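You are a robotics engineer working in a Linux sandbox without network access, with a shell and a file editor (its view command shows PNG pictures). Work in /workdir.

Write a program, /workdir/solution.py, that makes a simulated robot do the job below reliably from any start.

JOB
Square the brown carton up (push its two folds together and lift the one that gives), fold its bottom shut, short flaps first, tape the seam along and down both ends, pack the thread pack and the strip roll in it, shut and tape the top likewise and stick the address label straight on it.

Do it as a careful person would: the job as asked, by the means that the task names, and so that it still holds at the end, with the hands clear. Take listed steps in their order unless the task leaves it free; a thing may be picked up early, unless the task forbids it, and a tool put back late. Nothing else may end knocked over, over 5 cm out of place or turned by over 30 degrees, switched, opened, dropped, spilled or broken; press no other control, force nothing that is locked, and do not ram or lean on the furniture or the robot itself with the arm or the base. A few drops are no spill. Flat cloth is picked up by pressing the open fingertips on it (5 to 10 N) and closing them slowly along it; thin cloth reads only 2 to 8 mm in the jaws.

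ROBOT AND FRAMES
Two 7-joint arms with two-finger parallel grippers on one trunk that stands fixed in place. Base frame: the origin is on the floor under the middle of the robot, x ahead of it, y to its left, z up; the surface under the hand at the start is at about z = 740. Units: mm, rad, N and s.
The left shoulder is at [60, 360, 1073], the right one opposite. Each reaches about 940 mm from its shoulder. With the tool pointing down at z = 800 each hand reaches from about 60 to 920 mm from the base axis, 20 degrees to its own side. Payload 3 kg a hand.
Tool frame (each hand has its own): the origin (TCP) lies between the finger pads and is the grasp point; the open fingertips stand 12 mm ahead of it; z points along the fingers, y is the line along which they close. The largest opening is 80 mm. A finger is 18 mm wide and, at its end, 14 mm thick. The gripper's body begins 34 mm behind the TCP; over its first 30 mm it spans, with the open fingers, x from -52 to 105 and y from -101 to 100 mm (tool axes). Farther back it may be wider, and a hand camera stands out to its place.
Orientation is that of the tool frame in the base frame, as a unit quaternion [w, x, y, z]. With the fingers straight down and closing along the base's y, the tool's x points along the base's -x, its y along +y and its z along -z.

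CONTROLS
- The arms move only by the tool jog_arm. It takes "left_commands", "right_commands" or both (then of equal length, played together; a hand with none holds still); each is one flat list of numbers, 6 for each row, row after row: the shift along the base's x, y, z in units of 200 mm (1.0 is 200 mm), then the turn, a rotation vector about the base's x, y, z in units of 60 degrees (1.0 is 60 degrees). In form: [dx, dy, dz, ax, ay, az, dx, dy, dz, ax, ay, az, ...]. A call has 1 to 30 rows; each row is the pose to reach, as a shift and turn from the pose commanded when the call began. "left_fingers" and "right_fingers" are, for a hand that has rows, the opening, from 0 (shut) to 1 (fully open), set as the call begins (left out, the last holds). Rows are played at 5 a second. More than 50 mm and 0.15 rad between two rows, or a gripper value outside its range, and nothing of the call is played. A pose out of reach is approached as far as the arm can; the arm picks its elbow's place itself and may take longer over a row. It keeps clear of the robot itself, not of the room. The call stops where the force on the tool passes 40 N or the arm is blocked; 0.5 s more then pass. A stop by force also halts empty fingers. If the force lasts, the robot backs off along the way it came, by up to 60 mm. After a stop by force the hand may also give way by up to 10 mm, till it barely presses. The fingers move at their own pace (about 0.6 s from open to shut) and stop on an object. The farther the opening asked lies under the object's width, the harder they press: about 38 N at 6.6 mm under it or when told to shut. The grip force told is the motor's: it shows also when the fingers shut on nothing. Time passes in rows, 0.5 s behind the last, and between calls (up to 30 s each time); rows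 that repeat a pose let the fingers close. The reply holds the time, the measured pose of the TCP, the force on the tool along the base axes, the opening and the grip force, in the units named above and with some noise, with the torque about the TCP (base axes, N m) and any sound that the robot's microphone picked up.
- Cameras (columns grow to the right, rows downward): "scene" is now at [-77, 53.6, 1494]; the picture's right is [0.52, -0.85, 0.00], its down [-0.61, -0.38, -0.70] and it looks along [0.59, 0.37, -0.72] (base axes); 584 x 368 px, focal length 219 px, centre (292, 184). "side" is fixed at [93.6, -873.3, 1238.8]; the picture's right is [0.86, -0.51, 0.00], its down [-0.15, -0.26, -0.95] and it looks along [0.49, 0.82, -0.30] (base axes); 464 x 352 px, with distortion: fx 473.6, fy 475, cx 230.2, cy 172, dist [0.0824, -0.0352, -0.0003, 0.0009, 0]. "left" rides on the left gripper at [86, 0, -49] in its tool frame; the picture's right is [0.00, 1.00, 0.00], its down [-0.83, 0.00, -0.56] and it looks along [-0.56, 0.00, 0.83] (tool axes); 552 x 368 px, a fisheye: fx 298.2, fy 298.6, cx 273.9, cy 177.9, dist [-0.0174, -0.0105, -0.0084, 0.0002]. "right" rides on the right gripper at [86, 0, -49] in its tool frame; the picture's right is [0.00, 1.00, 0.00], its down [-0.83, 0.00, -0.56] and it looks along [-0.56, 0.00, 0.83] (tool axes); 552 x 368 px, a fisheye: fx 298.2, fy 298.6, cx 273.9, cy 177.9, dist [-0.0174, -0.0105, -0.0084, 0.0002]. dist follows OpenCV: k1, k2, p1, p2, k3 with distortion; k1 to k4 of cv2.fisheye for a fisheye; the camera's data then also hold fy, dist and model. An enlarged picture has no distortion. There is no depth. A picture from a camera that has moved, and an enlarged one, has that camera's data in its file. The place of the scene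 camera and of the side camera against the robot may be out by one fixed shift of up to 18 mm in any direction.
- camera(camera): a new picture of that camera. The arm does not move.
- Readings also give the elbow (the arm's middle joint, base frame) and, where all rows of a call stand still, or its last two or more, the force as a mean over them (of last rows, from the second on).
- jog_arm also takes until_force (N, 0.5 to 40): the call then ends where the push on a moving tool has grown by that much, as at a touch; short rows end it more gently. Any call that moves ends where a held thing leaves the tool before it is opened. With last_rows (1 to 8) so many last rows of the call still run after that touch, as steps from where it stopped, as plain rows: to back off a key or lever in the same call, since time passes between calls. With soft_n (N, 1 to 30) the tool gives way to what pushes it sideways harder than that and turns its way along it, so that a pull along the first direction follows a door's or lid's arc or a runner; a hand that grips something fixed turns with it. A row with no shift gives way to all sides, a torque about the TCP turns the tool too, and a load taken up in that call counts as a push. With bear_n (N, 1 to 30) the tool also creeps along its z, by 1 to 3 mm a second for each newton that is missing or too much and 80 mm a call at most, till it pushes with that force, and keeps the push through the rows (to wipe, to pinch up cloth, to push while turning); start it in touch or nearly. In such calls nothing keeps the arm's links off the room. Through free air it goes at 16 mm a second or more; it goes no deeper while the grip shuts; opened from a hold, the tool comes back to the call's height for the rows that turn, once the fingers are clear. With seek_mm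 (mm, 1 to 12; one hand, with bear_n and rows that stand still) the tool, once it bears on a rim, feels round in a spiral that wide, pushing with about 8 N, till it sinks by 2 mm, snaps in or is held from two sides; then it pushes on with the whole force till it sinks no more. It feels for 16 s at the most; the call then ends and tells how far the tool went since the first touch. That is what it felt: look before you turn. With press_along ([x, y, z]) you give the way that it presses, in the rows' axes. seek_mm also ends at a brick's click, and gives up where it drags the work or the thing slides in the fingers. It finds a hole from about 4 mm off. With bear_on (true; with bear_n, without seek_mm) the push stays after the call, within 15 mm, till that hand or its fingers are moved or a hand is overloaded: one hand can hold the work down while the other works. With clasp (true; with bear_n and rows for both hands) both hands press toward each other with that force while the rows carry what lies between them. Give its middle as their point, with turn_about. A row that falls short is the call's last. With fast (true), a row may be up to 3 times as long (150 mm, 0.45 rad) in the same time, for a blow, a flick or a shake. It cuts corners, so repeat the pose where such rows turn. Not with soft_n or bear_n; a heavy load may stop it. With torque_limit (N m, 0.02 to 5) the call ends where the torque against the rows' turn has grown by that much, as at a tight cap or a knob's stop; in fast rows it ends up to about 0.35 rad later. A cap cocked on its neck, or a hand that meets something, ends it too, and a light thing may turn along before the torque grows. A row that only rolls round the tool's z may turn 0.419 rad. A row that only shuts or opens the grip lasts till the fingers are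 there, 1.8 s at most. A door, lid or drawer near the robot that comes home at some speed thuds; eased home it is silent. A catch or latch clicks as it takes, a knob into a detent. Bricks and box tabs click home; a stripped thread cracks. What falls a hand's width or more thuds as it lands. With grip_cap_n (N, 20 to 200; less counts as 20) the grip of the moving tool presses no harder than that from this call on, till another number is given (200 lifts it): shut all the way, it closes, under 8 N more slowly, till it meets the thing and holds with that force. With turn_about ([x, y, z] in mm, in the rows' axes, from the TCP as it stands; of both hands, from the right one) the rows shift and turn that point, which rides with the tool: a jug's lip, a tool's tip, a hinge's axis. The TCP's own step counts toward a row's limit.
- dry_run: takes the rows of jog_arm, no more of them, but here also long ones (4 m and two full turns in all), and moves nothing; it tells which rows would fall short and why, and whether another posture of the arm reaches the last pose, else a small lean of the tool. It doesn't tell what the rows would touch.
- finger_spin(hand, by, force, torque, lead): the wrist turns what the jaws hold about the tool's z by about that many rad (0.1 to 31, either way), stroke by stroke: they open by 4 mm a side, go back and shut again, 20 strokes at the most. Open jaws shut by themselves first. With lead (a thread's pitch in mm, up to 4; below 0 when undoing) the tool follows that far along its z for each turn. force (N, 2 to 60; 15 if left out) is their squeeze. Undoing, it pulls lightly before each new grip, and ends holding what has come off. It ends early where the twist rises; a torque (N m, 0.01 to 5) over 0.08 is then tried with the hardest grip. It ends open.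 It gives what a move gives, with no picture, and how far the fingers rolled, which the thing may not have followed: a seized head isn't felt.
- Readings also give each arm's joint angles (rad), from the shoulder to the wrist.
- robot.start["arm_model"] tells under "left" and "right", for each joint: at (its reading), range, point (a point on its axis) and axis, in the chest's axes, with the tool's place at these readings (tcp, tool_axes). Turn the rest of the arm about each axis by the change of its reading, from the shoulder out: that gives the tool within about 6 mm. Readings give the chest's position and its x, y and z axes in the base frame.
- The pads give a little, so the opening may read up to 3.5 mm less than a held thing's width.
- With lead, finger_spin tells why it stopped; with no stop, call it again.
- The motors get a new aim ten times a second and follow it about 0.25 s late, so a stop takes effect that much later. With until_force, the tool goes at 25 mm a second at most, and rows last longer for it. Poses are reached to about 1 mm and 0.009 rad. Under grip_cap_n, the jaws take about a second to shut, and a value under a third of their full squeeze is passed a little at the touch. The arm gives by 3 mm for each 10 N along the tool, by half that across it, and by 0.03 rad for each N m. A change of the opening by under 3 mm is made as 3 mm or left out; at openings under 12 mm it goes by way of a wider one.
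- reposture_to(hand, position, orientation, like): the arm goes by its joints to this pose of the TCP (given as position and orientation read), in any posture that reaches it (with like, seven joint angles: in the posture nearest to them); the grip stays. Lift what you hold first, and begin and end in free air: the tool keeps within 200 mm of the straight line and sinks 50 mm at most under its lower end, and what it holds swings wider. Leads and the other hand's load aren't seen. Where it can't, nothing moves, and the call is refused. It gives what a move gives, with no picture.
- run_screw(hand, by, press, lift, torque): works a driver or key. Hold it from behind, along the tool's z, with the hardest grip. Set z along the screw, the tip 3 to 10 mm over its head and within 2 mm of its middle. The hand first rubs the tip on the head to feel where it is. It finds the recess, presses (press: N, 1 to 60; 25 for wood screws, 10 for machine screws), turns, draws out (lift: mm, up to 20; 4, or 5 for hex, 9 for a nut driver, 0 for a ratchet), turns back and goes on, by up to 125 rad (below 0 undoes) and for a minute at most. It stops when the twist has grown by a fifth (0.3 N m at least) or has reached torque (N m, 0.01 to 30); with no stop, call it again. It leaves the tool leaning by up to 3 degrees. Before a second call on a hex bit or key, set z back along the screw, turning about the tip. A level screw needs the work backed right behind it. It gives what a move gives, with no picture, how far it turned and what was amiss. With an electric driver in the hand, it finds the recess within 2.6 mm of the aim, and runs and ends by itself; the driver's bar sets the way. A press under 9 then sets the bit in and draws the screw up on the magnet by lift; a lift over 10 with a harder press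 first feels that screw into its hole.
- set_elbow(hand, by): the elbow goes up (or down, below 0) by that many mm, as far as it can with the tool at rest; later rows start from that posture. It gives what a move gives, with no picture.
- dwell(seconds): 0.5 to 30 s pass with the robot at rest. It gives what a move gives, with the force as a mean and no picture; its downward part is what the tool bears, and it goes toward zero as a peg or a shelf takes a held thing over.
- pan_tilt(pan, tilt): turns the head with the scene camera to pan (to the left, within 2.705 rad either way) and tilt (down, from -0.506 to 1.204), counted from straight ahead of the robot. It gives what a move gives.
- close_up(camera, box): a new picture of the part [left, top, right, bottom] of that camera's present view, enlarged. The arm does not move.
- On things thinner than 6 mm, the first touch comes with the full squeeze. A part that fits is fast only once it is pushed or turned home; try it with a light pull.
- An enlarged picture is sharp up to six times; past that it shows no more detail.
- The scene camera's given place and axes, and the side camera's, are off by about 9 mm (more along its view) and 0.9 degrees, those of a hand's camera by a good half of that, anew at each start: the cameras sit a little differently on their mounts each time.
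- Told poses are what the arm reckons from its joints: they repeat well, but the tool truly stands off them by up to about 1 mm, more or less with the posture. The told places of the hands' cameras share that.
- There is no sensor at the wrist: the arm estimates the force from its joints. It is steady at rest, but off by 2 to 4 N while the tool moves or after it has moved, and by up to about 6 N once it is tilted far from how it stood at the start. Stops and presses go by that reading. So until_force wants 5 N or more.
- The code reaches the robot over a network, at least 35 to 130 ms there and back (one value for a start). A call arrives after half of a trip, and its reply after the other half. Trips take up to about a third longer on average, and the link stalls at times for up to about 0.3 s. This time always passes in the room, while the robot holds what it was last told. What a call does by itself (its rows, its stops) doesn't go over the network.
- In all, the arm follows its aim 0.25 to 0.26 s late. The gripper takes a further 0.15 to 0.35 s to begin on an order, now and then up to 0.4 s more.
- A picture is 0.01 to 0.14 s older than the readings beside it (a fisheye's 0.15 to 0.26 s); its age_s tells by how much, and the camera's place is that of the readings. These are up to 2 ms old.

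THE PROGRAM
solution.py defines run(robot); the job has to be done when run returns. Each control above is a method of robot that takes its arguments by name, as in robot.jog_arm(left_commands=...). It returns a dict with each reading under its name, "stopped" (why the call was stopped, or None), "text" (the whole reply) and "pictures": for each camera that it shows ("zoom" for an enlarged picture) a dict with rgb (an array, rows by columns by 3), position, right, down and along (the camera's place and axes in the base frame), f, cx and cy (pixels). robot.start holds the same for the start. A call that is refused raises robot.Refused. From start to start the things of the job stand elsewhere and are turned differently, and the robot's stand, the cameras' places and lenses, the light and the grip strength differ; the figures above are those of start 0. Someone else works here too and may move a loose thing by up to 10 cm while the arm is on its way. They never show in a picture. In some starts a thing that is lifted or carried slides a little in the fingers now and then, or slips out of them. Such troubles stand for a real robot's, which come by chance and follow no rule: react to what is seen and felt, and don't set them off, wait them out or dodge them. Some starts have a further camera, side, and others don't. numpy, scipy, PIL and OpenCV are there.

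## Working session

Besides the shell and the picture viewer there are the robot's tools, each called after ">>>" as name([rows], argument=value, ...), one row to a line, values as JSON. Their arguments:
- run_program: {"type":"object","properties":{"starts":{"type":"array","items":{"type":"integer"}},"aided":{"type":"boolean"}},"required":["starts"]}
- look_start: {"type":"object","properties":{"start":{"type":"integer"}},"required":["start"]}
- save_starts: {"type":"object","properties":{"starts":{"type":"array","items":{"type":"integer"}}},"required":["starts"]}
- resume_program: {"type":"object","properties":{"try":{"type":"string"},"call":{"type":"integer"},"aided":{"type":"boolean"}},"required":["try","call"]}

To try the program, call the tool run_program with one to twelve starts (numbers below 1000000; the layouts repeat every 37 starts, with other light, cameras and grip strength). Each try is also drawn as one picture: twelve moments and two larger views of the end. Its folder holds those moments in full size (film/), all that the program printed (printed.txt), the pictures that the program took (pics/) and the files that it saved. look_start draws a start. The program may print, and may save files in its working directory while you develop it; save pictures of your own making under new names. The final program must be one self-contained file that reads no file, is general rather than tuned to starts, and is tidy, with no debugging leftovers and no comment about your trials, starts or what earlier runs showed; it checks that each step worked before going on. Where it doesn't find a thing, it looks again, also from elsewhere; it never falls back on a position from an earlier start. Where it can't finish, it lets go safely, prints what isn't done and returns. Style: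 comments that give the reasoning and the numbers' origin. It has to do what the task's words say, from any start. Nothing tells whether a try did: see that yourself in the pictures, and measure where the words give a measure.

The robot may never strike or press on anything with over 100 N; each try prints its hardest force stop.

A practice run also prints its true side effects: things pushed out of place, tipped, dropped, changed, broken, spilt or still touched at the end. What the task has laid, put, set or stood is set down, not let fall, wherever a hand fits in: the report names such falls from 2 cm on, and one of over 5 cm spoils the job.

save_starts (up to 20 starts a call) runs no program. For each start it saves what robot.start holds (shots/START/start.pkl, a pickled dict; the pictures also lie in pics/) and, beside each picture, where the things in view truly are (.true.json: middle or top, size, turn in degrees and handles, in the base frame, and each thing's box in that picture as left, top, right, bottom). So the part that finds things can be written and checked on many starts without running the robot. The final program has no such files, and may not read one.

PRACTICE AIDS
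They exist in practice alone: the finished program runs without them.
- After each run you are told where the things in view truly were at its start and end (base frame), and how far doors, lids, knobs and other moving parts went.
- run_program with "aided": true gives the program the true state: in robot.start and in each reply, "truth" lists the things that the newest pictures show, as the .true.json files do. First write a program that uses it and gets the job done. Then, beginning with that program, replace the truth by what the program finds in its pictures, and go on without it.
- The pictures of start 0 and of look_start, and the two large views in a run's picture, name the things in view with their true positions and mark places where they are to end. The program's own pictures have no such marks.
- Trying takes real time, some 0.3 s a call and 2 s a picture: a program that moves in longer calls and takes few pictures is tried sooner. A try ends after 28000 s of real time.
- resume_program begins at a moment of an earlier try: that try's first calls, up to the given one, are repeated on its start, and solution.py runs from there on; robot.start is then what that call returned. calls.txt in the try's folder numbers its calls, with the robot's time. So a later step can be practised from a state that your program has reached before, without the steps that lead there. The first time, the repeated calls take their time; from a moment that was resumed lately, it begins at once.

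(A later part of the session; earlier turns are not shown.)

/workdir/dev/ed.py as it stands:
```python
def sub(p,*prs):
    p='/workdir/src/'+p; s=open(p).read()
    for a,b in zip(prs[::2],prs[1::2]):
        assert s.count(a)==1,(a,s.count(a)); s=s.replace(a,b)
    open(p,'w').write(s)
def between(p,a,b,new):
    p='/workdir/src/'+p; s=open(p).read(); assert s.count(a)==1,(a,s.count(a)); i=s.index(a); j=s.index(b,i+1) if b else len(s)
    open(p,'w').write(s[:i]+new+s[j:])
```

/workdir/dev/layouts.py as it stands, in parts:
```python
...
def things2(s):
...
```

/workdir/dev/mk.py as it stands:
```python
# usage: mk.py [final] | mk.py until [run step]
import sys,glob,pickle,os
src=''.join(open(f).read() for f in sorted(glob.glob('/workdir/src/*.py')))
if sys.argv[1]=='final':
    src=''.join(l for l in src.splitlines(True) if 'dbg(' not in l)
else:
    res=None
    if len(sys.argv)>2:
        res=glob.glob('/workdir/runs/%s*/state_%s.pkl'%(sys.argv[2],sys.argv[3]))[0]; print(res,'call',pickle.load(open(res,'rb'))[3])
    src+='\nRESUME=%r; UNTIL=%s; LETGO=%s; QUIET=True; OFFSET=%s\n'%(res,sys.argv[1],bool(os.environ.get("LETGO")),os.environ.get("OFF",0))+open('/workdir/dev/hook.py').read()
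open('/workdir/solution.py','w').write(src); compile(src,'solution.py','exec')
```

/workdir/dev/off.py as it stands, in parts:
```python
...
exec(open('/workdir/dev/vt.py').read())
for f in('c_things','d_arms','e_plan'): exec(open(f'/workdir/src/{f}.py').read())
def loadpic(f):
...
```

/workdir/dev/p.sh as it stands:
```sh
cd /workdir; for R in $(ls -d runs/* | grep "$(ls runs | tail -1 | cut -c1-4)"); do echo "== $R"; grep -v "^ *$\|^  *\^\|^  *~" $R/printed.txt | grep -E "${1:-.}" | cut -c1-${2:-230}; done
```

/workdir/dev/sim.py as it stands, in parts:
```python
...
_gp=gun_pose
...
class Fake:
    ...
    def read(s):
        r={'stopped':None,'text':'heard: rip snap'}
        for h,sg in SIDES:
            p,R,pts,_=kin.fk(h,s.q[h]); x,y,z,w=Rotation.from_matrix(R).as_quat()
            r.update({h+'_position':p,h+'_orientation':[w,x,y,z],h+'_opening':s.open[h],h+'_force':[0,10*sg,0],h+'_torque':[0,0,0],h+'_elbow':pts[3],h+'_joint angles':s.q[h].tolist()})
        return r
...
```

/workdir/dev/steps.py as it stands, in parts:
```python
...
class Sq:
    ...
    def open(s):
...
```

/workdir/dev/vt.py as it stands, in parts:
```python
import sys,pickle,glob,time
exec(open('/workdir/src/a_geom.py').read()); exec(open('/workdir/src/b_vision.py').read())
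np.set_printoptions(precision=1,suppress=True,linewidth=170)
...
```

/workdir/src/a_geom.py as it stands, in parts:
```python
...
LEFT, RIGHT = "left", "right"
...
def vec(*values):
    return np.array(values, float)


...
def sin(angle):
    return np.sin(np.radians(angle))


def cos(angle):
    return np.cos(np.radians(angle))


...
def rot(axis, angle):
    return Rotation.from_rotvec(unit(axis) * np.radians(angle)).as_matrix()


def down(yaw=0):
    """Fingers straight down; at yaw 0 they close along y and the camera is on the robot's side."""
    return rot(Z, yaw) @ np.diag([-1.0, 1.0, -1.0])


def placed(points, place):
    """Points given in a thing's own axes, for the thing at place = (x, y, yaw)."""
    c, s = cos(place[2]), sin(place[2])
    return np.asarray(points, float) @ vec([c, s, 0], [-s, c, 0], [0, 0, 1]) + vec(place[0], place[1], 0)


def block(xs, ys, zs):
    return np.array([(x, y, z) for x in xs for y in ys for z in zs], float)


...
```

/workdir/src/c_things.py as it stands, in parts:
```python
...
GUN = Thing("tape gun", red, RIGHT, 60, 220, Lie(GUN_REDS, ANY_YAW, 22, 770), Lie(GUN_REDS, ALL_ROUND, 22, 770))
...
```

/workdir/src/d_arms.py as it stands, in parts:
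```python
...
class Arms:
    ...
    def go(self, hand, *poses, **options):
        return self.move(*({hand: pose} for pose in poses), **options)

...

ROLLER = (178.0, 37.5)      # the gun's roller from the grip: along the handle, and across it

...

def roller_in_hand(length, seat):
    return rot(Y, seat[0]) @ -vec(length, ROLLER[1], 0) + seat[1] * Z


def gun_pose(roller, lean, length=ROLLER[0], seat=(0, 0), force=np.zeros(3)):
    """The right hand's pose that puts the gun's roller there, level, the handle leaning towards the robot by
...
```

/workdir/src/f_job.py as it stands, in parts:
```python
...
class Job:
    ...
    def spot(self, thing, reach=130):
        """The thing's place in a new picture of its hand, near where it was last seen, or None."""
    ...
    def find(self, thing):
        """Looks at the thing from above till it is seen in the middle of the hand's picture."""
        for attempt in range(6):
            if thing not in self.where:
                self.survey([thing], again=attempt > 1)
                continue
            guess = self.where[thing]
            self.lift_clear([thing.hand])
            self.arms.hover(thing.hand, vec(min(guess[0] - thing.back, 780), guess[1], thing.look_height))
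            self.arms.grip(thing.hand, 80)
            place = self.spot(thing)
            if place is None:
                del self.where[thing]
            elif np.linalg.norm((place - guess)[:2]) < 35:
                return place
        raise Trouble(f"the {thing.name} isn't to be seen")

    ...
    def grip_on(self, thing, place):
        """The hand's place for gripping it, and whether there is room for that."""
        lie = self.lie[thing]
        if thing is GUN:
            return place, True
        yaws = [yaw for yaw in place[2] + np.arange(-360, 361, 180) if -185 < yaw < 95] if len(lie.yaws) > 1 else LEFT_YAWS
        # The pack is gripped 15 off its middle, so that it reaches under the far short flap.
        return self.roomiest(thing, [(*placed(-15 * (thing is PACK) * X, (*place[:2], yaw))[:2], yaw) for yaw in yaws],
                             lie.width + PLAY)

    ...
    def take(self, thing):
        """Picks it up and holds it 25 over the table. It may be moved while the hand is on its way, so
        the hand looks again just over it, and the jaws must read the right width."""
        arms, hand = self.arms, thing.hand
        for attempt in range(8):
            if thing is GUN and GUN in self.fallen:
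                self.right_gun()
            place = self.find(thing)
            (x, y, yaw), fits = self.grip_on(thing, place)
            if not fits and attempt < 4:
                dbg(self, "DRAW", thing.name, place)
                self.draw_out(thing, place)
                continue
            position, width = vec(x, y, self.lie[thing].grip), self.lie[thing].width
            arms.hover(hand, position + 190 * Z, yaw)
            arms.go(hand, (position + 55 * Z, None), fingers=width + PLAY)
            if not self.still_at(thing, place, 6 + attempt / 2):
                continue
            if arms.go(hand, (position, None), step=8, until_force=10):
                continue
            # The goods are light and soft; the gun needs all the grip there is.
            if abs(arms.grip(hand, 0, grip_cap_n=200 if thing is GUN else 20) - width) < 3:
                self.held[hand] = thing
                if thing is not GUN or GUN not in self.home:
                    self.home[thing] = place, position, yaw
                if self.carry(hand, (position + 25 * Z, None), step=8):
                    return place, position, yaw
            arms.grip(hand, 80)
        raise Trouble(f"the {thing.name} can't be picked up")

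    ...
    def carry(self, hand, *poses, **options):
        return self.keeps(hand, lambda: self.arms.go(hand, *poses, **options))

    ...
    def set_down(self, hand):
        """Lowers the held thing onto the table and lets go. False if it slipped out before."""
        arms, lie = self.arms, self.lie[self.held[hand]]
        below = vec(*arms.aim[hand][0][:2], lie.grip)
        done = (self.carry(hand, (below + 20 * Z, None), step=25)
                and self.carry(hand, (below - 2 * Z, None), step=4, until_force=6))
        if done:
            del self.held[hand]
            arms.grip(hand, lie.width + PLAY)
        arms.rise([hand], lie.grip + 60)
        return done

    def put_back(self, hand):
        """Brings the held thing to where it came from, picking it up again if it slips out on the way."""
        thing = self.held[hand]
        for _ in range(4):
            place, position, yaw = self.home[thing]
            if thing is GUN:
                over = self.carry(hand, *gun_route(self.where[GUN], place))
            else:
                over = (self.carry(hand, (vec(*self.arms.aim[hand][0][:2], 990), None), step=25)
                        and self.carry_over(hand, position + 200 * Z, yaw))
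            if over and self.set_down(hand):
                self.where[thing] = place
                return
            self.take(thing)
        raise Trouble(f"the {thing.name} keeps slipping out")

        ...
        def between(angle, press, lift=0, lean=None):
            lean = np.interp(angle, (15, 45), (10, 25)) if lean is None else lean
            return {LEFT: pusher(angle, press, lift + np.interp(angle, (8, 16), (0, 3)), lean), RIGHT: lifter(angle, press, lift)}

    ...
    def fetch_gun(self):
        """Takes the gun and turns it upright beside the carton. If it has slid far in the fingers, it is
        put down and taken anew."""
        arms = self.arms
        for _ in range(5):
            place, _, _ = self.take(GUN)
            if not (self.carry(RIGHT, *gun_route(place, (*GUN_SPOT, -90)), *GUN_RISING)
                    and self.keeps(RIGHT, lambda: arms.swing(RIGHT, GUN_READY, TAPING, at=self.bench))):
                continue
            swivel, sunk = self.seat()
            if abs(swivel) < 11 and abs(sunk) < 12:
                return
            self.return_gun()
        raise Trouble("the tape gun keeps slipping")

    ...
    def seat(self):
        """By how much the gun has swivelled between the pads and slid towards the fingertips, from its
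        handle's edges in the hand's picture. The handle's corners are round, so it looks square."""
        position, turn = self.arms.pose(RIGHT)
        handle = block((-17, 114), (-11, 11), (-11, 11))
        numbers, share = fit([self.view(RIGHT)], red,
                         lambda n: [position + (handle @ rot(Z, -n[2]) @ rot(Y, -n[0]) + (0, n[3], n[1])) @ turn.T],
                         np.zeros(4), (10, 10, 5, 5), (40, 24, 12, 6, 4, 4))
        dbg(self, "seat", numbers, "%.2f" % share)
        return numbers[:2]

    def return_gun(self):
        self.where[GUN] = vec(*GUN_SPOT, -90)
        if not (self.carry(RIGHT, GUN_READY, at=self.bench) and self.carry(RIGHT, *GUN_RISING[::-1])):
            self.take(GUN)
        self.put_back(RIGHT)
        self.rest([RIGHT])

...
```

```bash
cd /workdir; sh dev/p.sh "TRY|seat|SLIP|Trouble|Error|REFUSED|stopped" 48
```

```text
== runs/093_start14
TRY 0 0
  #301 seat [ 9.   0.2  0.1 -2. ] 0.77 || C [452
  #304 seat [11.7  3.7  0.5 -2.9] 0.75 || C [452
  #307 seat [10.6  2.3 -0.1 -1.9] 0.82 || C [452
  #310 seat [ 9.7  7.1  0.2 -1.5] 0.76 || C [452
  #313 seat [ 7.9  7.1  0.2 -2.2] 0.75 || C [452
  #317 seat [ 8.2 15.8 -0.  -1.9] 0.79 || C [452
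TRY 6 0
  #334 seat [ 2.9  3.1  0.5 -2.4] 0.92 || C [452
  #337 seat [11.   1.1 -0.3 -1.3] 0.90 || C [452
  #340 seat [11.2  0.9 -0.2 -1.5] 0.89 || C [452
  #343 seat [10.8  2.8  0.2 -1.9] 0.82 || C [452
  #346 seat [11.8  4.8  1.2 -3.1] 0.73 || C [452
  #350 seat [ 8.5 10.  -0.2 -1.1] 0.68 || C [452
TRY 0 25
  #367 seat [ 0.7  1.3 -0.1 -1.6] 0.81 || C [452
  #370 seat [ 4.7  3.2  3.6 -2.7] 0.26 || C [452
  #373 seat [ 4.8  3.   3.6 -2.5] 0.22 || C [452
  #376 seat [ 3.3  1.6  2.8 -1.3] 0.47 || C [452
  #379 seat [11.5 -0.7 -0.1 -1.5] 0.92 || C [452
  #383 seat [ 4.8  4.   4.1 -3.5] 0.35 || C [452
TRY 6 25
  #400 seat [ 1.7  2.8  0.1 -2.2] 0.90 || C [452
  #403 seat [ 0.6  1.  -0.2 -1.7] 0.82 || C [452
  #406 seat [ 0.7  1.1 -0.1 -1.5] 0.85 || C [452
  #409 seat [ 1.4  2.1 -0.3 -1.6] 0.97 || C [452
  #412 seat [-0.1  0.2 -0.1 -1.4] 0.88 || C [452
  #416 seat [ 1.6  2.4 -0.  -1.6] 0.84 || C [452
```

```bash
cd /workdir; cat dev/kin.py dev/layouts.py | head -90; sed -n 1,200p dev/sim.py
```

```text
import numpy as np, pickle
from scipy.spatial.transform import Rotation as Rot
ST=pickle.load(open('/workdir/shots/0/start.pkl','rb')); MODEL=ST['arm_model']; CH=np.array([0,0,1073.1])
def rodr(a,t):
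    K=np.array([[0,-a[2],a[1]],[a[2],0,-a[0]],[-a[1],a[0],0]]); return np.eye(3)+np.sin(t)*K+(1-np.cos(t))*K@K
def fk(h,q):
    m=MODEL[h]; R=np.eye(3); t=CH.copy(); pts=[];axs=[]
    for i in range(7):
        a=np.array(m['axis'][i]); a=a/np.linalg.norm(a); p=np.array(m['point'][i])
        pts.append(R@p+t); axs.append(R@a)
        Ri=rodr(a,q[i]-m['at'][i]); t=R@(p-Ri@p)+t; R=R@Ri
    return R@np.array(m['tcp'])+t, R@np.array(m['tool_axes']).T, np.array(pts),np.array(axs)
if __name__=='__main__':
    np.set_printoptions(precision=2,suppress=True)
    for h,q in(('left',[-0.675, 0.609, 0.984, 2.569, 0.248, 0.101, -1.653]),('right',[-0.831, 0.559, 1.011, 2.601, 0.428, 0.183, -1.904]),('left',[0]*7),('right',[0]*7)):
        p,R,pts,ax=fk(h,q); print(h,p,'\n',R,'\n',np.hstack([pts,ax]))
LO={h:np.array(MODEL[h]['range'])[:,0] for h in('left','right')}; HI={h:np.array(MODEL[h]['range'])[:,1] for h in('left','right')}
def jac(h,q):
    p,R,pts,ax=fk(h,q); return p,R,np.vstack([np.cross(ax,p-pts).T/1000,ax.T]),pts
def ik(h,q,p1,R1,it=6,W=None):
    q=np.array(q,float); W=np.ones(7) if W is None else W
    for _ in range(it):
        p,R,J,_=jac(h,q); e=np.r_[(p1-p)/1000,Rot.from_matrix(R1@R.T).as_rotvec()]
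        if np.abs(e).max()<2e-4: break
        JW=J*W; dq=JW.T@np.linalg.solve(JW@J.T+1e-4*np.eye(6),e); q=np.clip(q+dq,LO[h],HI[h])
    return q
def null(h,q):
    J=jac(h,q)[2]; return np.linalg.svd(J)[2][-1]
def solve_all(h,p,R,n=40,seed=0):
    rng=np.random.default_rng(seed); out=[]
    for _ in range(n):
        q=rng.uniform(LO[h],HI[h])*[.5,.6,.5,1,1,1,1]
        for it in range(60):
            p0,R0,J,_=jac(h,q); e=np.r_[(p-p0)/1000,Rot.from_matrix(R@R0.T).as_rotvec()]
            if np.abs(e).max()<3e-4: out.append(q); break
            dq=J.T@np.linalg.solve(J@J.T+1e-3*np.eye(6),e); dq*=min(1,.5/np.abs(dq).max()); q=np.clip(q+dq,LO[h],HI[h])
    return out
def margin(h,q): return np.minimum(q-LO[h],HI[h]-q).min()
def follow(h,q,poses):
    qs=[];err=0
    for p,R in poses:
        q=ik(h,q,p,R,it=10); p0,R0,_,_=fk(h,q); err=max(err,np.linalg.norm(p-p0),100*np.linalg.norm(Rot.from_matrix(R@R0.T).as_rotvec())); qs.append(q)
    return np.array(qs),err
def dense(poses,step=30,turn=.12):
    out=[poses[0]]
    for p,R in poses[1:]:
        p0,R0=out[-1]; rv=Rot.from_matrix(R@R0.T).as_rotvec(); m=max(1,int(np.ceil(max(np.linalg.norm(p-p0)/step,np.linalg.norm(rv)/turn))))
        out+=[(p0+(p-p0)*j/m,Rot.from_rotvec(rv*j/m).as_matrix()@R0) for j in range(1,m+1)]
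    return out
def best(h,poses,n=40,top=3,ymax=395):
    P=dense(poses); res=[]
    for q in solve_all(h,*P[0],n=n):
        qs,err=follow(h,q,P); pts=np.array([fk(h,x)[2] for x in qs])
        if err<2 and (h=='right' or pts[:,2:4,1].max()<ymax): res.append((min(margin(h,x) for x in qs),qs[0],qs[-1],pts[0,3],pts[-1,3],np.abs(np.diff(qs,axis=0)).max() if len(qs)>1 else 0))
    res.sort(key=lambda r:-r[0]); return res[:top]
import json,glob,numpy as np,cv2
def things(s):
    T={}
    for f in glob.glob(f'/workdir/shots/{s}/pics/*.true.json'):
        for t in json.load(open(f))['things']: T[t['name']]=t
    return T
if __name__=='__main__':
    S=0.2; W,H=240,190
    M=np.full((H*7,W*6,3),255,np.uint8)
    for s in range(37):
        T=things(s); im=np.full((H,W,3),235,np.uint8)
        px=lambda p:(int((600-p[1])*S),int((1120-p[0])*S))
        for x in(400,600,800): cv2.line(im,px((x,600)),px((x,-600)),(210,210,210))
        for y in(-200,0,200): cv2.line(im,px((200,y)),px((1100,y)),(210,210,210))
        def rect(c,yaw,a0,a1,b0,b1,col):
            r=np.radians(yaw); u=np.array([np.cos(r),np.sin(r)]); v=np.array([-u[1],u[0]]); c=np.array(c[:2])
            cv2.fillPoly(im,[np.array([px(c+a*u+b*v) for a,b in((a0,b0),(a1,b0),(a1,b1),(a0,b1))])],col)
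        if 'brown carton' in T:
            t=T['brown carton']; rect(t['centre'],t['yaw'],-100,240,-115,115,(90,130,170)); rect(t['centre'],t['yaw'],-100,40,-115,-45,(60,90,130))
        else: print(s,list(T))
        for n,col in(('thread pack',(160,40,140)),('strip roll',(0,120,255))):
            if n in T: t=T[n]; a,b=t['size'][:2]; rect(t['centre'],t['yaw'],-a/2,a/2,-b/2,b/2,col)
        if 'label feeder' in T: t=T['label feeder']; a,b=t['size'][:2]; rect(t['centre'],t['yaw'],-a/2,a/2,-b/2,b/2,(90,50,20))
        if 'address label' in T: t=T['address label']; a,b=t['size'][:2]; rect(t['centre'],t['yaw'],-a/2,a/2,-b/2,b/2,(255,255,255))
        if 'carton leaflet' in T: t=T['carton leaflet']; a,b=t['size'][:2]; rect(t['centre'],t['yaw'],-a/2,a/2,-b/2,b/2,(150,150,150))
        if 'red tape gun' in T:
            t=T['red tape gun']; rect(t['centre'],t['yaw'],-153,-20,-27,-5,(0,0,200)); rect(t['centre'],t['yaw'],-20,153,-62,62,(0,80,200))
        cv2.putText(im,str(s),(3,14),0,.5,(0,0,0)); cv2.rectangle(im,(0,0),(W-1,H-1),(0,0,0))
        M[s//6*H:s//6*H+H,s%6*W:s%6*W+W]=im
    cv2.imwrite('/workdir/dev/m.png',M)
def things2(s):
    import pickle,os
    T=things(s); f=f'/workdir/runs/056_start{s}/data.pkl'
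    if os.path.exists(f): T={**pickle.load(open(f,'rb'))[1],**T}
    for f in glob.glob(f'/workdir/runs/0[6-9]*_start{s}/log.jsonl'):
# kinematic dry run of src/*.py: sim.py [-v] starts...
import sys,glob,json,collections; sys.path.insert(0,'/workdir/dev')
import kin
from layouts import things2 as things
def dbg(*a): pass
exec(''.join(open(f).read() for f in sorted(glob.glob('/workdir/src/*.py'))))
_gp=gun_pose
def gun_pose(r,l,length=ROLLER[0],force=None): return _gp(r,l,length)
np.set_printoptions(precision=2,suppress=True,linewidth=200)
def near(h,pose,q0):
    q0=np.array(q0,float); q=q0.copy()
    for k in range(50):
        p,R,J,_=kin.jac(h,q); e=np.r_[(pose[0]-p)/1000,Rotation.from_matrix(pose[1]@R.T).as_rotvec()]
        Ji=J.T@np.linalg.inv(J@J.T+1e-4*np.eye(6)); dq=Ji@e; dq*=min(1,.4/max(np.abs(dq).max(),1e-9)); q=np.clip(q+dq,kin.LO[h],kin.HI[h])
        if np.abs(e).max()<1e-4: break
    return q
HAND=np.vstack([block((-31,31),(-80,-40,0,40,80),(-34,-100)),block((-16,16),(-101,101),(-34,-100)),block((60,105),(-20,20),(-34,-75)),drum(0,0,45,(-130,-200))[::3]])
def inside(P,c,yaw,lo,hi):
    q=(P-vec(c[0],c[1],0))@rot(Z,yaw); return np.linalg.norm(np.maximum(0,np.maximum(lo-q,q-hi)),axis=1).min()
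class Fake:
    class Refused(Exception): pass
    def __init__(s,n):
        import pickle
        st=pickle.load(open(f'/workdir/shots/{n}/start.pkl','rb')); s.T=things(n); s.q={h:np.array(st[h+'_joint angles']) for h in BOTH}
        s.aim={h:kin.fk(h,s.q[h])[:2] for h in BOTH}; s.open={h:80 for h in BOTH}; s.rec=[]; s.job=None; s.start=s.read(); s.start['arm_model']=st['arm_model']; s.start['chest position']=[0,0,1073.1]; s.n=0
        s.wall=max(526,max(s.T[k]['centre'][1] for k in('thread pack','strip roll'))+135)
    def read(s):
        r={'stopped':None,'text':'heard: rip snap'}
        for h,sg in SIDES:
            p,R,pts,_=kin.fk(h,s.q[h]); x,y,z,w=Rotation.from_matrix(R).as_quat()
            r.update({h+'_position':p,h+'_orientation':[w,x,y,z],h+'_opening':s.open[h],h+'_force':[0,10*sg,0],h+'_torque':[0,0,0],h+'_elbow':pts[3],h+'_joint angles':s.q[h].tolist()})
        return r
    def note(s,hands):
        f=sys._getframe(); st=[]
        while f:
            if isinstance(f.f_locals.get('self'),Job) and f.f_code.co_name[0]!='<': st.append((f.f_code.co_name,f.f_lineno))
            f=f.f_back
        d={'tag':'/'.join(n for n,_ in st[::-1][-2:]),'n':s.n}; K={h:kin.fk(h,s.q[h]) for h in BOTH}; C={}
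        for h in BOTH:
            p,R,pts,_=K[h]; o=s.open[h]/2
            C[h]=np.vstack([HAND,block((-9,9),(-o-14,-o,o,o+14),(12,-15))])@R.T+p
        for h in hands:
            p,R,pts,_=K[h]; q=s.q[h]; m=np.minimum(q-kin.LO[h],kin.HI[h]-q)
            d[h[0]+'marg']=(m.min(),m.argmin()+1); d[h[0]+'err']=(-max(np.linalg.norm(p-s.aim[h][0]),100*np.linalg.norm(Rotation.from_matrix(R@s.aim[h][1].T).as_rotvec())),0)
            if h==LEFT: d['wall']=min((s.wall-115-pts[2:4,1].max(),'elbow'),(s.wall-70-pts[4:,1].max(),'wrist'),(s.wall-C[h][:,1].max(),'hand'))
            gaps=[(999,'')]; W=s.job.where; name=st[0][0]
            for t,lo,hi in((PACK,(-53,-19,740),(53,19,790)),(ROLL,(-25,-25,740),(25,25,790)),(LABEL,(-34,-60,740),(86,60,815)),(LABEL,(-57,-38,810),(57,38,815)),(GUN,(-116,-11,740),(15,11,781)),(GUN,(25,-25,740),(125,80,798)),(GUN,(60,-52,740),(192,0,798))):
                if t in W and not any(v is t for v in s.job.held.values()) and getattr(s,'target',None) is not t and not (t is LABEL and 'label' in d['tag']):
                    gaps.append((inside(C[h],W[t],W[t][2],vec(*lo),vec(*hi)),t.name))
            if d['tag'].startswith('label') and h==LEFT:
                B=np.vstack([block((-31,0,31),range(-100,101,10),(-34,-60))])@R.T+p; gaps.append((inside(B,s.job.carton,s.job.carton[2],vec(-104,-74,740),vec(104,74,836)),'carton'))
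            if h==RIGHT and s.job.held.get(RIGHT) is GUN and d['tag'].split('/')[-1] not in('tape','roll','lean_on'):
                G=np.vstack([block((-192,-60),(-52,0),(-29,29)),block((-125,-12),(-31,83),(-29,29)),block((114,),(0,),(0,))])@R.T+p
                if p[2]>800: gaps.append((G[:,2].min()-748,'gun low')); gaps.append((inside(G,s.job.carton,0,vec(-104,-74,740),vec(104,74,955)),'gun at carton'))
            t=s.T.get('carton leaflet')
            if t:
                a,b=t['size'][:2]; P=np.vstack([C[h],pts[4:]+vec(50,0,-30)]); q=(P-vec(*t['centre'][:2],0))@rot(Z,t['yaw']+90); hgt=t['size'][2]
                gaps.append((np.max([-(q[:,0]+b/2-(q[:,2]-740)*.52)*.89,np.abs(q[:,1])-a/2,q[:,2]-740-hgt,q[:,0]-b/2],axis=0).min(),'leaflet'))
            d[h[0]+'gap']=min(gaps)
        A=[np.vstack([C[h]]) for h in BOTH]; d['hands']=(np.linalg.norm(A[0][:,None]-A[1][None],axis=2).min(),'')
        d['q']={h:s.q[h].copy() for h in hands}; d['aim']={h:s.aim[h] for h in hands}; d['e']=K[LEFT][2][3]; s.rec.append(d)
    def jog_arm(s,**k):
        s.n+=1; hands=[h for h in BOTH if h+'_commands' in k]; a0=dict(s.aim); rows={h:np.reshape(k[h+'_commands'],(-1,6)) for h in hands}
        for h in hands:
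            if h+'_fingers' in k:
                s.open[h]=k[h+'_fingers']*80
                if s.open[h]==0: s.open[h]=s.target.lies[0].width if getattr(s,'target',None) and s.target.hand==h else 3 if 'fold_bottom_sides' in s.rec[-1]['tag'] else .6
        for i in range(len(rows[hands[0]])):
            for h in hands:
                r=rows[h][i]; s.aim[h]=(a0[h][0]+r[:3]*200,Rotation.from_rotvec(r[3:]*np.pi/3).as_matrix()@a0[h][1]); s.q[h]=kin.ik(h,s.q[h],*s.aim[h],it=10)
            if i%2==0 or i==len(rows[hands[0]])-1: s.note(hands)
        return s.read()
    def reposture_to(s,hand,position,orientation,like):
        s.n+=1; w,x,y,z=orientation; a=(vec(*position),Rotation.from_quat([x,y,z,w]).as_matrix()); q0=s.q[hand]; q1=near(hand,a,like)
        for k in np.linspace(0,1,9)[1:]:
            s.q[hand]=q0+(q1-q0)*k; s.aim[hand]=kin.fk(hand,s.q[hand])[:2] if k<1 else a; s.note([hand]); s.rec[-1]['tag']+='~'
        return s.read()
    def dwell(s,**k): return s.read()
    pan_tilt=set_elbow=dwell
class Blind:
    red=blue=light=np.zeros((9,9),'f')
    def pixels(s,p): return np.zeros(p.shape[:-1]+(2,))
    def likeness(s,c): return s.red
def simulate(n,steps=range(13),edge=0):
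    global fit
    F=Fake(n); job=Job(F); F.job=job; T=F.T
    fit=lambda v,c,shape,guess,*a,**k:(np.array(guess,float),1.)
    job.view=lambda name:Blind()
    def survey(things,again=False):
        job.rest()
        for t in things:
            u=T[{'carton':'brown carton','tape gun':'red tape gun'}.get(t.name,t.name)]; c=vec(*u['centre'][:2]); y=u['yaw']; a=vec(cos(y),sin(y))
            job.where[t]=vec(*c+70*a,wrap(y+135)-45) if t is FLAT else vec(*vec(*u['handles'][0][:2])+56*a,y) if t is GUN else vec(*c,wrap(y+90)) if t is LABEL else vec(*c,wrap(y,180))
    job.survey=survey; job.spot=lambda thing,**k:job.where[thing].copy()
    def overview():
        job.lift_clear([LEFT]); job.arms.hover(LEFT,vec(380,250,1230)); t=T['carton leaflet']; a,b=t['size'][:2]
        bad=footprint(FLAT.solids,[job.where[FLAT]])|footprint([block((-a/2,a/2),(-b/2,b/2),(0,))],[(*t['centre'][:2],t['yaw'])])|(CELLS[...,0]<330)|(CELLS[...,1]>F.wall)
        return ~bad,edge,F.wall
    job.overview=overview; take=job.take
    def take2(thing): F.target=thing; return take(thing)
    job.take=take2; rest=job.rest
    def rest2(*a): rest(*a); F.target=F.target if job.held else None
    job.rest=rest2; drag=job.drag
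    def drag2(r): F.target=None; drag(r)
    job.drag=drag2; F.target=None
    for k in('check_gun','check_label','label_on','carton_between'):
        if hasattr(job,k): setattr(job,k,lambda *a,**k:True)
    ps=job.paper_share; job.paper_share=lambda p:(ps(p),0.55)[1]
    li=job.look_inside; job.look_inside=lambda t:(li(t),vec([-12,10,797]))[1]; job.seat=lambda:vec(1,1)
    def yes(f): return lambda *a,**k:(f(*a,**k),True)[1]
    for k in('taped','labelled'):
        if hasattr(job,k): setattr(job,k,yes(getattr(job,k)))
    for i,(what,step) in enumerate(job.steps()):
        if i>max(steps): break
        m=len(F.rec)
        try: step()
        except Trouble as e: print(n,'TROUBLE',what,e); break
        finally:
            for d in F.rec[m:]: d['tag']=d['tag'] if 'measure' in d['tag'] else '%d %s'%(i,d['tag'])
    return F
LIM={'wall':8,'lmarg':.06,'rmarg':.06,'lerr':-1.5,'rerr':-1.5,'lgap':6,'rgap':8,'hands':6}
def report(n,F,lim=LIM):
    W=collections.OrderedDict()
    for d in F.rec:
        if d['n']<3: continue
        for k,v in lim.items():
            if k in d and d[k][0]<v and d[k][0]<W.get((d['tag'],k),(1e9,))[0]: W[d['tag'],k]=(*d[k],d['n'],d['q'])
    return [(n,t,k,v) for (t,k),v in W.items()]
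def one(a):
    n,last=a; F=simulate(n,range(last+1)); return report(n,F)
if __name__=='__main__':
    import multiprocessing as mp
    last=int(sys.argv[1]); S=[int(a) for a in sys.argv[2:]] or range(37); G=collections.OrderedDict()
    for R in mp.Pool().map(one,[(n,last) for n in S]):
        for n,t,k,v in R: G.setdefault((t,k),[]).append((v[0],n,v))
    for (t,k),L in G.items():
        L.sort(key=lambda x:x[0]); v=L[0][2]; h='right' if k[0]=='r' else 'left'
        print(t,k,'%.2f'%v[0],v[1],'#%d'%v[2],'starts',[x[1] for x in L][:5],len(L),v[3].get(h,''))
```

```bash
cd /workdir; cat > /tmp/e.py <<'E'
exec(open('dev/ed.py').read())
between('d_arms.py','ROLLER = (178.0','def roller_in_hand','''GUN_GRIP = 6                # the gun is gripped as near its heavy head as the roll leaves room for a finger
ROLLER = (172.0, 37.5)      # its roller from that grip: along the handle, and across it
GUN_SPOT = (500, -250)      # right of the work place, with room for the gun to turn all round
GUN_TILT = 35               # held level, its weight would swivel it between the pads of a weak grip


def gun_tilted(place, tilts, lift):
    """Poses that raise the gun's tail by these angles, its head staying `lift` over the table."""
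    return [(placed(vec(130 * (1 - cos(a)), 0, 770 + lift + 170 * sin(a)), place), down(place[2]) @ rot(Y, a)) for a in tilts]


def gun_lifting(place):
    return gun_tilted(place, np.linspace(0, GUN_TILT, 5), 3) + gun_tilted(place, [GUN_TILT], 30)


def gun_route(start, end):
    """Poses that bring the gun from one place to another. It is heavy enough to knock things over if it
    falls, so its head stays low, and it turns only at its spot."""
    turning = [(*GUN_SPOT, yaw) for yaw in np.linspace(start[2], end[2], 4)]
    places = [start, (GUN_SPOT[0], *start[1:]), *turning, (GUN_SPOT[0], *end[1:]), end]
    return [gun_tilted(place, [GUN_TILT], 30)[0] for place in places]


GUN_RISING = gun_tilted((*GUN_SPOT, -90), np.linspace(GUN_TILT, 90, 5), 30)     # till it hangs from its handle


''')
sub('f_job.py','''        if thing is GUN:
            return place, True
''','''        if thing is GUN:
            return (*placed(GUN_GRIP * X, place)[:2], place[2]), True
''','''        """Picks it up and holds it 25 over the table.''','''        """Picks it up and holds it just over the table.''',
'''                if self.carry(hand, (position + 25 * Z, None), step=8):
''','''                lifting = gun_lifting((x, y, yaw)) if thing is GUN else [(position + 25 * Z, None)]
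                if self.carry(hand, *lifting, step=12, turn=4):
''','''        """Lowers the held thing onto the table and lets go. False if it slipped out before."""
        arms, lie = self.arms, self.lie[self.held[hand]]
        below = vec(*arms.aim[hand][0][:2], lie.grip)
        done = (self.carry(hand, (below + 20 * Z, None), step=25)
                and self.carry(hand, (below - 2 * Z, None), step=4, until_force=6))
''','''        """Lowers the held thing onto the table and lets go. False if it slipped out before."""
        arms, lie = self.arms, self.lie[self.held[hand]]
        x, y, z = arms.aim[hand][0]
        done = (self.carry(hand, (vec(x, y, min(z, lie.grip + 20)), None), step=25)
                and self.carry(hand, (vec(x, y, lie.grip - 2), None), step=4, until_force=6))
''','''                over = self.carry(hand, *gun_route(self.where[GUN], place))
''','''                over = (self.carry(hand, *gun_route(self.where[GUN], (*position[:2], yaw)), step=30)
                        and self.carry(hand, *gun_lifting((*position[:2], yaw))[::-1], step=12, turn=4))
''','''*gun_route(place, (*GUN_SPOT, -90)), *GUN_RISING)''','''*gun_route(place, (*GUN_SPOT, -90)), *GUN_RISING, step=30)''',
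'''self.carry(RIGHT, *GUN_RISING[::-1]))''','''self.carry(RIGHT, *GUN_RISING[::-1], step=30))''',
'''handle = block((-17, 114), (-11, 11), (-11, 11))''','''handle = block((-11, 120), (-11, 11), (-11, 11))''')
E
python3 /tmp/e.py
python3 - <<'E'
s=open('/workdir/dev/sim.py').read()
s=s.replace("def gun_pose(r,l,length=ROLLER[0],force=None): return _gp(r,l,length)","def gun_pose(r,l,length=ROLLER[0],seat=(0,0),force=None): return _gp(r,l,length,seat)\nOFFSET=0").replace("job.seat=lambda:vec(1,1)","job.seat=lambda:vec(float(os.environ.get('SW',0)),1)").replace("import sys,glob","import os,sys,glob")
s=s.replace("G=np.vstack([block((-192,-60),(-52,0),(-29,29)),block((-125,-12),(-31,83),(-29,29)),block((114,),(0,),(0,))])@R.T+p","G=(np.vstack([block((-192,-60),(-52,0),(-29,29)),block((-125,-12),(-31,83),(-29,29)),block((114,),(0,),(0,))])+(6,0,0))@R.T+p")
open('/workdir/dev/sim.py','w').write(s)
exec(''.join(open('/workdir/src/'+f+'.py').read() for f in ('a_geom','b_vision','c_things','d_arms')))
np.set_printoptions(precision=2,suppress=True)
print(GUN_RISING[-1], rot(X,90)@down(-90))
import sys; sys.path.insert(0,'/workdir/dev')
from layouts import things2
print(sorted((int(t['handles'][0][0]+56*cos(t['yaw'])),int(t['handles'][0][1]+56*sin(t['yaw'])),int(t['yaw'])) for t in (things2(s)['red tape gun'] for s in range(37))))
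E
OMP_NUM_THREADS=1 python3 dev/sim.py 12 | cut -c1-200
```

```text
(array([ 500., -380.,  970.]), array([[-0.,  1., -0.],
       [ 0.,  0.,  1.],
       [ 1.,  0., -0.]])) [[-0.  1.  0.]
 [ 0.  0.  1.]
 [ 1.  0. -0.]]
[(482, -332, -14), (546, -303, 26), (555, -371, 0), (559, -349, -3), (593, -324, -8), (598, -346, -12), (602, -239, 5), (616, -350, 0), (616, -350, 0), (616, -350, 0), (616, -350, 0), (616, -350, 0), (616, -350, 0), (616, -350, 0), (616, -350, 0), (616, -350, 0), (616, -350, 0), (616, -350, 0), (616, -350, 0), (616, -350, 0), (619, -383, 31), (620, -295, 11), (626, -334, 11), (636, -307, 29), (651, -386, -2), (651, -343, 12), (673, -419, 35), (679, -337, 21), (682, -373, -6), (686, -425, 14), (694, -388, -6), (730, -396, -1), (745, -367, 0), (761, -350, 12), (769, -287, 6), (779, -391, -5), (805, -366, 18)]
5 carry/keeps rgap -130.52 gun low #179 starts [21, 18, 0, 32, 2] 37 [-0.09  1.73 -0.05  0.1   0.12  2.73  0.09]
5 carry/keeps rerr -863.02 0 #224 starts [29, 0, 18, 21, 32] 6 [ 2.86  0.55  2.86  2.6  -0.91  2.73  1.13]
5 carry/keeps rmarg 0.00 4 #153 starts [0, 2, 18, 21, 29] 6 [-0.01  1.5  -0.02  0.1   0.02  2.24 -0.01]
5 seal rgap 0.00 gun at carton #189 starts [0, 1, 2, 3, 4] 37 [ 1.07 -0.35 -0.05  2.91  2.51  1.07 -0.49]
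5 put_back/set_down rmarg 0.00 2 #197 starts [0, 18, 29, 32] 4 [-0.01  1.73 -0.    0.1   0.    2.16 -0.01]
5 put_back/set_down rerr -651.56 0 #228 starts [29, 18, 32, 0] 4 [ 2.86 -1.08  2.86  2.18  2.86  0.14  2.08]
5 rest/lift_clear rmarg 0.00 2 #199 starts [0, 18, 29, 32] 4 [-0.01  1.73 -0.    0.1   0.    2.39 -0.01]
5 rest/lift_clear rerr -670.88 0 #229 starts [29, 18, 32, 0] 4 [ 2.86 -0.93  2.86  2.37  2.86  0.09  2.08]
11 carry/keeps rgap -130.52 gun low #340 starts [21, 18, 0, 32, 29] 37 [-0.09  1.73 -0.05  0.1   0.12  2.73  0.09]
11 carry/keeps rerr -711.28 0 #344 starts [29, 0, 18, 21, 32] 6 [ 2.41  0.43  2.86  3.04  2.86 -0.35 -3.31]
11 carry/keeps rmarg 0.00 4 #314 starts [0, 2, 18, 21, 29] 6 [-0.01  1.5  -0.02  0.1   0.02  2.24 -0.01]
11 seal rgap 0.00 gun at carton #351 starts [0, 1, 2, 3, 4] 37 [ 1.1  -0.09 -0.12  2.91  2.52  1.29 -0.62]
12 label lgap 0.00 carton #378 starts [2, 3, 6, 9, 12] 17 [ 0.32  0.38  0.74  2.35 -1.18  1.54  0.67]
12 label/peel~ wall -5.22 hand #350 starts [6] 1 [-0.05  0.43 -0.05  1.76 -0.73  0.84  0.06]
0 carry/keeps lgap 5.00 address label #55 starts [36, 20, 27, 26, 24] 8 [ 0.42  0.75 -0.16  1.76  0.18  0.65  0.17]
0 clear/set_down lgap 5.00 address label #56 starts [36, 20, 27, 26, 24] 8 [ 0.42  0.75 -0.16  1.76  0.18  0.65  0.17]
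11 tape/roll rgap 7.78 leaflet #335 starts [15] 1 [ 0.66  0.79 -0.36  1.68  2.03  1.5   1.08]
11 put_back/set_down rmarg 0.00 2 #358 starts [18, 29] 2 [ 0.09  1.73 -0.01  0.1   0.02  1.97  0.01]
11 put_back/set_down rerr -167.76 0 #391 starts [29, 18] 2 [-0.02  1.73 -0.02  0.1   0.03  1.94 -0.31]
11 rest/lift_clear rmarg 0.00 2 #360 starts [18, 29] 2 [ 0.1   1.73 -0.01  0.1   0.01  2.25  0.  ]
11 rest/lift_clear rerr -302.85 0 #392 starts [29, 18] 2 [-0.02  1.73 -0.02  0.1   0.03  2.34 -0.31]
0 lay_out/find~ wall 6.74 elbow #3 starts [27] 1 [ 0.5  -0.3  -0.1   2.36  0.01  1.08  0.39]
0 lay_out/clear~ wall 4.29 elbow #27 starts [27] 1 [ 0.49 -0.32  0.02  2.18  0.09  1.28  0.47]
0 drag/rest~ wall 4.81 elbow #60 starts [29] 1 [ 0.45 -0.34 -0.28  2.72 -0.01  0.76 -0.43]
12 label/peel wall 6.70 elbow #406 starts [29] 1 [-0.24  0.63  0.27  2.   -2.29  0.63  0.66]
```

```bash
cd /workdir; cat > /tmp/e.py <<'E'
exec(open('dev/ed.py').read())
between('d_arms.py','def gun_tilted','def roller_in_hand','''def gun_tilted(place, tilt=GUN_TILT, lift=30):
    """The hand's pose that raises the gun's tail, its head being `lift` over the table."""
    return placed(vec(130 * (1 - cos(tilt)), 0, 770 + lift + 170 * sin(tilt)), place), down(place[2]) @ rot(Y, tilt)


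def gun_lifting(place):
    """The table bears the head till the gun is tilted. The arm reaches that pose only up to x = 690."""
    near = vec(min(place[0], 650), *place[1:])
    return [*(gun_tilted(place + k * (near - place), k * GUN_TILT, 3) for k in np.linspace(0, 1, 5)), gun_tilted(near)]


def gun_route(start, end):
    """Poses that bring the lifted gun from before one place to before another. It is heavy enough to knock
    things over if it falls, so its head stays low, and it turns only at its spot."""
    turning = [(*GUN_SPOT, yaw) for yaw in np.linspace(start[2], end[2], 4)]
    return [gun_tilted(place) for place in ((GUN_SPOT[0], *start[1:]), *turning, (GUN_SPOT[0], *end[1:]))]


GUN_RISING = [gun_tilted((*GUN_SPOT, -90), tilt) for tilt in np.linspace(GUN_TILT, 90, 5)]      # till it hangs


''')
sub('f_job.py','gun_lifting((x, y, yaw))','gun_lifting(vec(x, y, yaw))','gun_lifting((*position[:2], yaw))','gun_lifting(vec(*position[:2], yaw))')
E
python3 /tmp/e.py; sed -i "s/if p\[2\]>800: gaps.append((G\[:,2\].min()-748/if p[2]>775: gaps.append((G[:,2].min()-731/" dev/sim.py; OMP_NUM_THREADS=1 python3 dev/sim.py 11 | grep -E "^(5|11) " | cut -c1-200; for sw in 8 -8; do echo $sw; SW=$sw OMP_NUM_THREADS=1 python3 dev/sim.py 11 0 5 15 29 | grep -E "^(5|11) " | cut -c1-200; done
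```

```text
5 seal rgap 0.00 gun at carton #189 starts [0, 1, 2, 3, 4] 37 [ 1.07 -0.35 -0.05  2.91  2.51  1.07 -0.49]
11 seal rgap 0.00 gun at carton #351 starts [0, 1, 2, 3, 4] 37 [ 1.1  -0.09 -0.12  2.91  2.52  1.29 -0.62]
11 tape/roll rgap 7.78 leaflet #335 starts [15] 1 [ 0.66  0.79 -0.36  1.68  2.03  1.5   1.08]
8
5 seal rgap 0.00 gun at carton #189 starts [0, 5, 15, 29] 4 [ 1.09 -0.41  0.02  2.89  2.66  0.87 -0.51]
11 seal rgap 0.00 gun at carton #351 starts [0, 5, 15, 29] 4 [ 1.16 -0.2  -0.09  2.9   2.69  1.07 -0.64]
-8
5 seal rgap 0.00 gun at carton #189 starts [0, 5, 15, 29] 4 [ 1.03 -0.26 -0.1   2.91  2.37  1.29 -0.48]
11 seal rgap 0.00 gun at carton #351 starts [0, 5, 15, 29] 4 [ 1.04  0.01 -0.15  2.88  2.37  1.48 -0.63]
11 tape/roll rgap 6.05 leaflet #335 starts [15] 1 [ 0.63  0.82 -0.32  1.7   2.15  1.58  1.03]
```

```bash
cd /workdir; cat > /tmp/e.py <<'E'
exec(open('dev/ed.py').read())
sub('f_job.py','''        for _ in range(5):
            place, _, _ = self.take(GUN)
''','''        for attempt in range(6):
            place, _, _ = self.take(GUN)
''','''            if abs(swivel) < 11 and abs(sunk) < 12:
''','''            if abs(swivel) < 3 + attempt and abs(sunk) < 6 + attempt:
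''','''If it has slid far in the fingers, it is
        put down and taken anew."""''','''If it has slid in the fingers, they
        hold it less firmly, so it is put down and taken anew."""''')
E
python3 /tmp/e.py; python3 dev/mk.py 5 090_start14 5
```

```text
/workdir/runs/090_start14/state_5.pkl call 286
```

>>> resume_program(try="090_start14", call=286, aided=true)

```text
start 14: the program ran to its end; ended at 691 s after 82 calls; force stops 0; side effects: none; picture: runs/094_start14/film.png
truly, at the start (base frame, mm): brown carton middle [636.0, 53.0, 742.0], turned -67.0 degrees; thread pack middle [633.0, 261.0, 765.0], turned 146.0 degrees; brown carton inside top [600.0, 37.0, 813.0], turned -67.0 degrees; strip roll middle [536.0, 391.0, 765.0], turned -3.0 degrees; address label middle [789.0, 267.0, 815.0], turned -63.0 degrees; brown carton back bottom flap middle [615.0, -108.0, 751.0], turned to 0.0 degrees (shut 90.0, open 0.0); brown carton right bottom flap middle [630.0, -134.0, 744.0], turned to -0.0 degrees (shut 90.0, open 0.0); brown carton back wall middle [690.0, -76.0, 751.0], turned to 178.0 degrees (shut 90.0, open 0.0); brown carton front bottom flap middle [561.0, 21.0, 742.0], turned to 0.0 degrees (shut 90.0, open 0.0); brown carton left bottom flap middle [553.0, 51.0, 748.0], turned to 0.0 degrees (shut 90.0, open 0.0); brown carton right wall middle [702.0, -104.0, 744.0], turned to 2.0 degrees (shut 90.0, open 0.0); brown carton left wall middle [625.0, 80.0, 748.0], turned to 2.0 degrees (shut 90.0, open 0.0); brown carton back top flap middle [765.0, -45.0, 751.0], turned to 0.0 degrees (shut 90.0, open 0.0); brown carton right top flap middle [773.0, -74.0, 744.0], turned to -0.0 degrees (shut 90.0,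 open 0.0); brown carton left top flap middle [696.0, 110.0, 748.0], turned to 0.0 degrees (shut 90.0, open 0.0); brown carton front top flap middle [711.0, 84.0, 742.0], turned to 0.0 degrees (shut 90.0, open 0.0)
truly, at the end (base frame, mm): brown carton middle [452.0, 132.0, 856.0], turned -180.0 degrees; thread pack middle [656.0, 373.0, 765.0], turned 180.0 degrees; brown carton inside top [453.0, 60.0, 896.0], turned -180.0 degrees; strip roll middle [535.0, 405.0, 765.0], turned 11.0 degrees; address label middle [789.0, 267.0, 815.0], turned -63.0 degrees; brown carton back bottom flap middle [449.0, 24.0, 902.0], turned to 90.5 degrees (shut 90.0, open 0.0); brown carton front bottom flap middle [452.0, 96.0, 902.0], turned to 90.6 degrees (shut 90.0, open 0.0); brown carton back wall middle [449.0, -12.0, 856.0], turned to 91.6 degrees (shut 90.0, open 0.0); brown carton right bottom flap middle [385.0, 59.0, 896.0], turned to 92.9 degrees (shut 90.0, open 0.0); brown carton left bottom flap middle [517.0, 61.0, 894.0], turned to 96.3 degrees (shut 90.0, open 0.0); brown carton right wall middle [349.0, 60.0, 856.0], turned to 88.4 degrees (shut 90.0, open 0.0); brown carton left wall middle [553.0, 60.0, 856.0], turned to 88.4 degrees (shut 90.0, open 0.0); brown carton back top flap middle [449.0, -11.0, 775.0], turned to 0.6 degrees (shut 90.0, open 0.0); brown carton front top flap middle [452.0, 132.0, 775.0], turned to 0.1 degrees (shut 90.0, open 0.0); brown carton right top flap middle [349.0, 60.0, 779.0], turned to -0.0 degrees (shut 90.0, open 0.0); brown carton left top flap middle [553.0, 60.0, 779.0], turned to 0.1 degrees (shut 90.0, open 0.0)
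truly, parts that move: brown carton back bottom flap turns from 90 (shut) to 0 (open) degrees: 0 at the start, 0 to 90.5 on the way, 90.5 at the end; brown carton right bottom flap turns from 90 (shut) to 0 (open) degrees: -0 at the start, -0 to 93 on the way, 92.9 at the end; brown carton back wall turns from 90 (shut) to 0 (open) degrees: 178 at the start, 91.5 to 178 on the way, 91.6 at the end; brown carton front bottom flap turns from 90 (shut) to 0 (open) degrees: 0 at the start, 0 to 90.6 on the way, 90.6 at the end; brown carton left bottom flap turns from 90 (shut) to 0 (open) degrees: 0 at the start, 0 to 96.4 on the way, 96.3 at the end; brown carton right wall turns from 90 (shut) to 0 (open) degrees: 2 at the start, 2 to 88.5 on the way, 88.4 at the end; brown carton left wall turns from 90 (shut) to 0 (open) degrees: 2 at the start, 2 to 88.5 on the way, 88.4 at the end; brown carton back top flap turns from 90 (shut) to 0 (open) degrees: 0 at the start, -0.1 to 1.2 on the way, 0.6 at the end
                                                                                                                                                                                                                                                                                                                                                                                                                                                                                                                                                                                                                                                                                                                                                                                                                                                                                                                                                                                                                                                                                                                                                                                                                                                                                                                                                                                                                                 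                                                                                                                                                                                                                                                                                                                                                                                                                                                                                                                                                                                                                                                                                                                                                                                                                                                                                                                                                                                                                                                                                                                                                  END @ 368 ey 359
```

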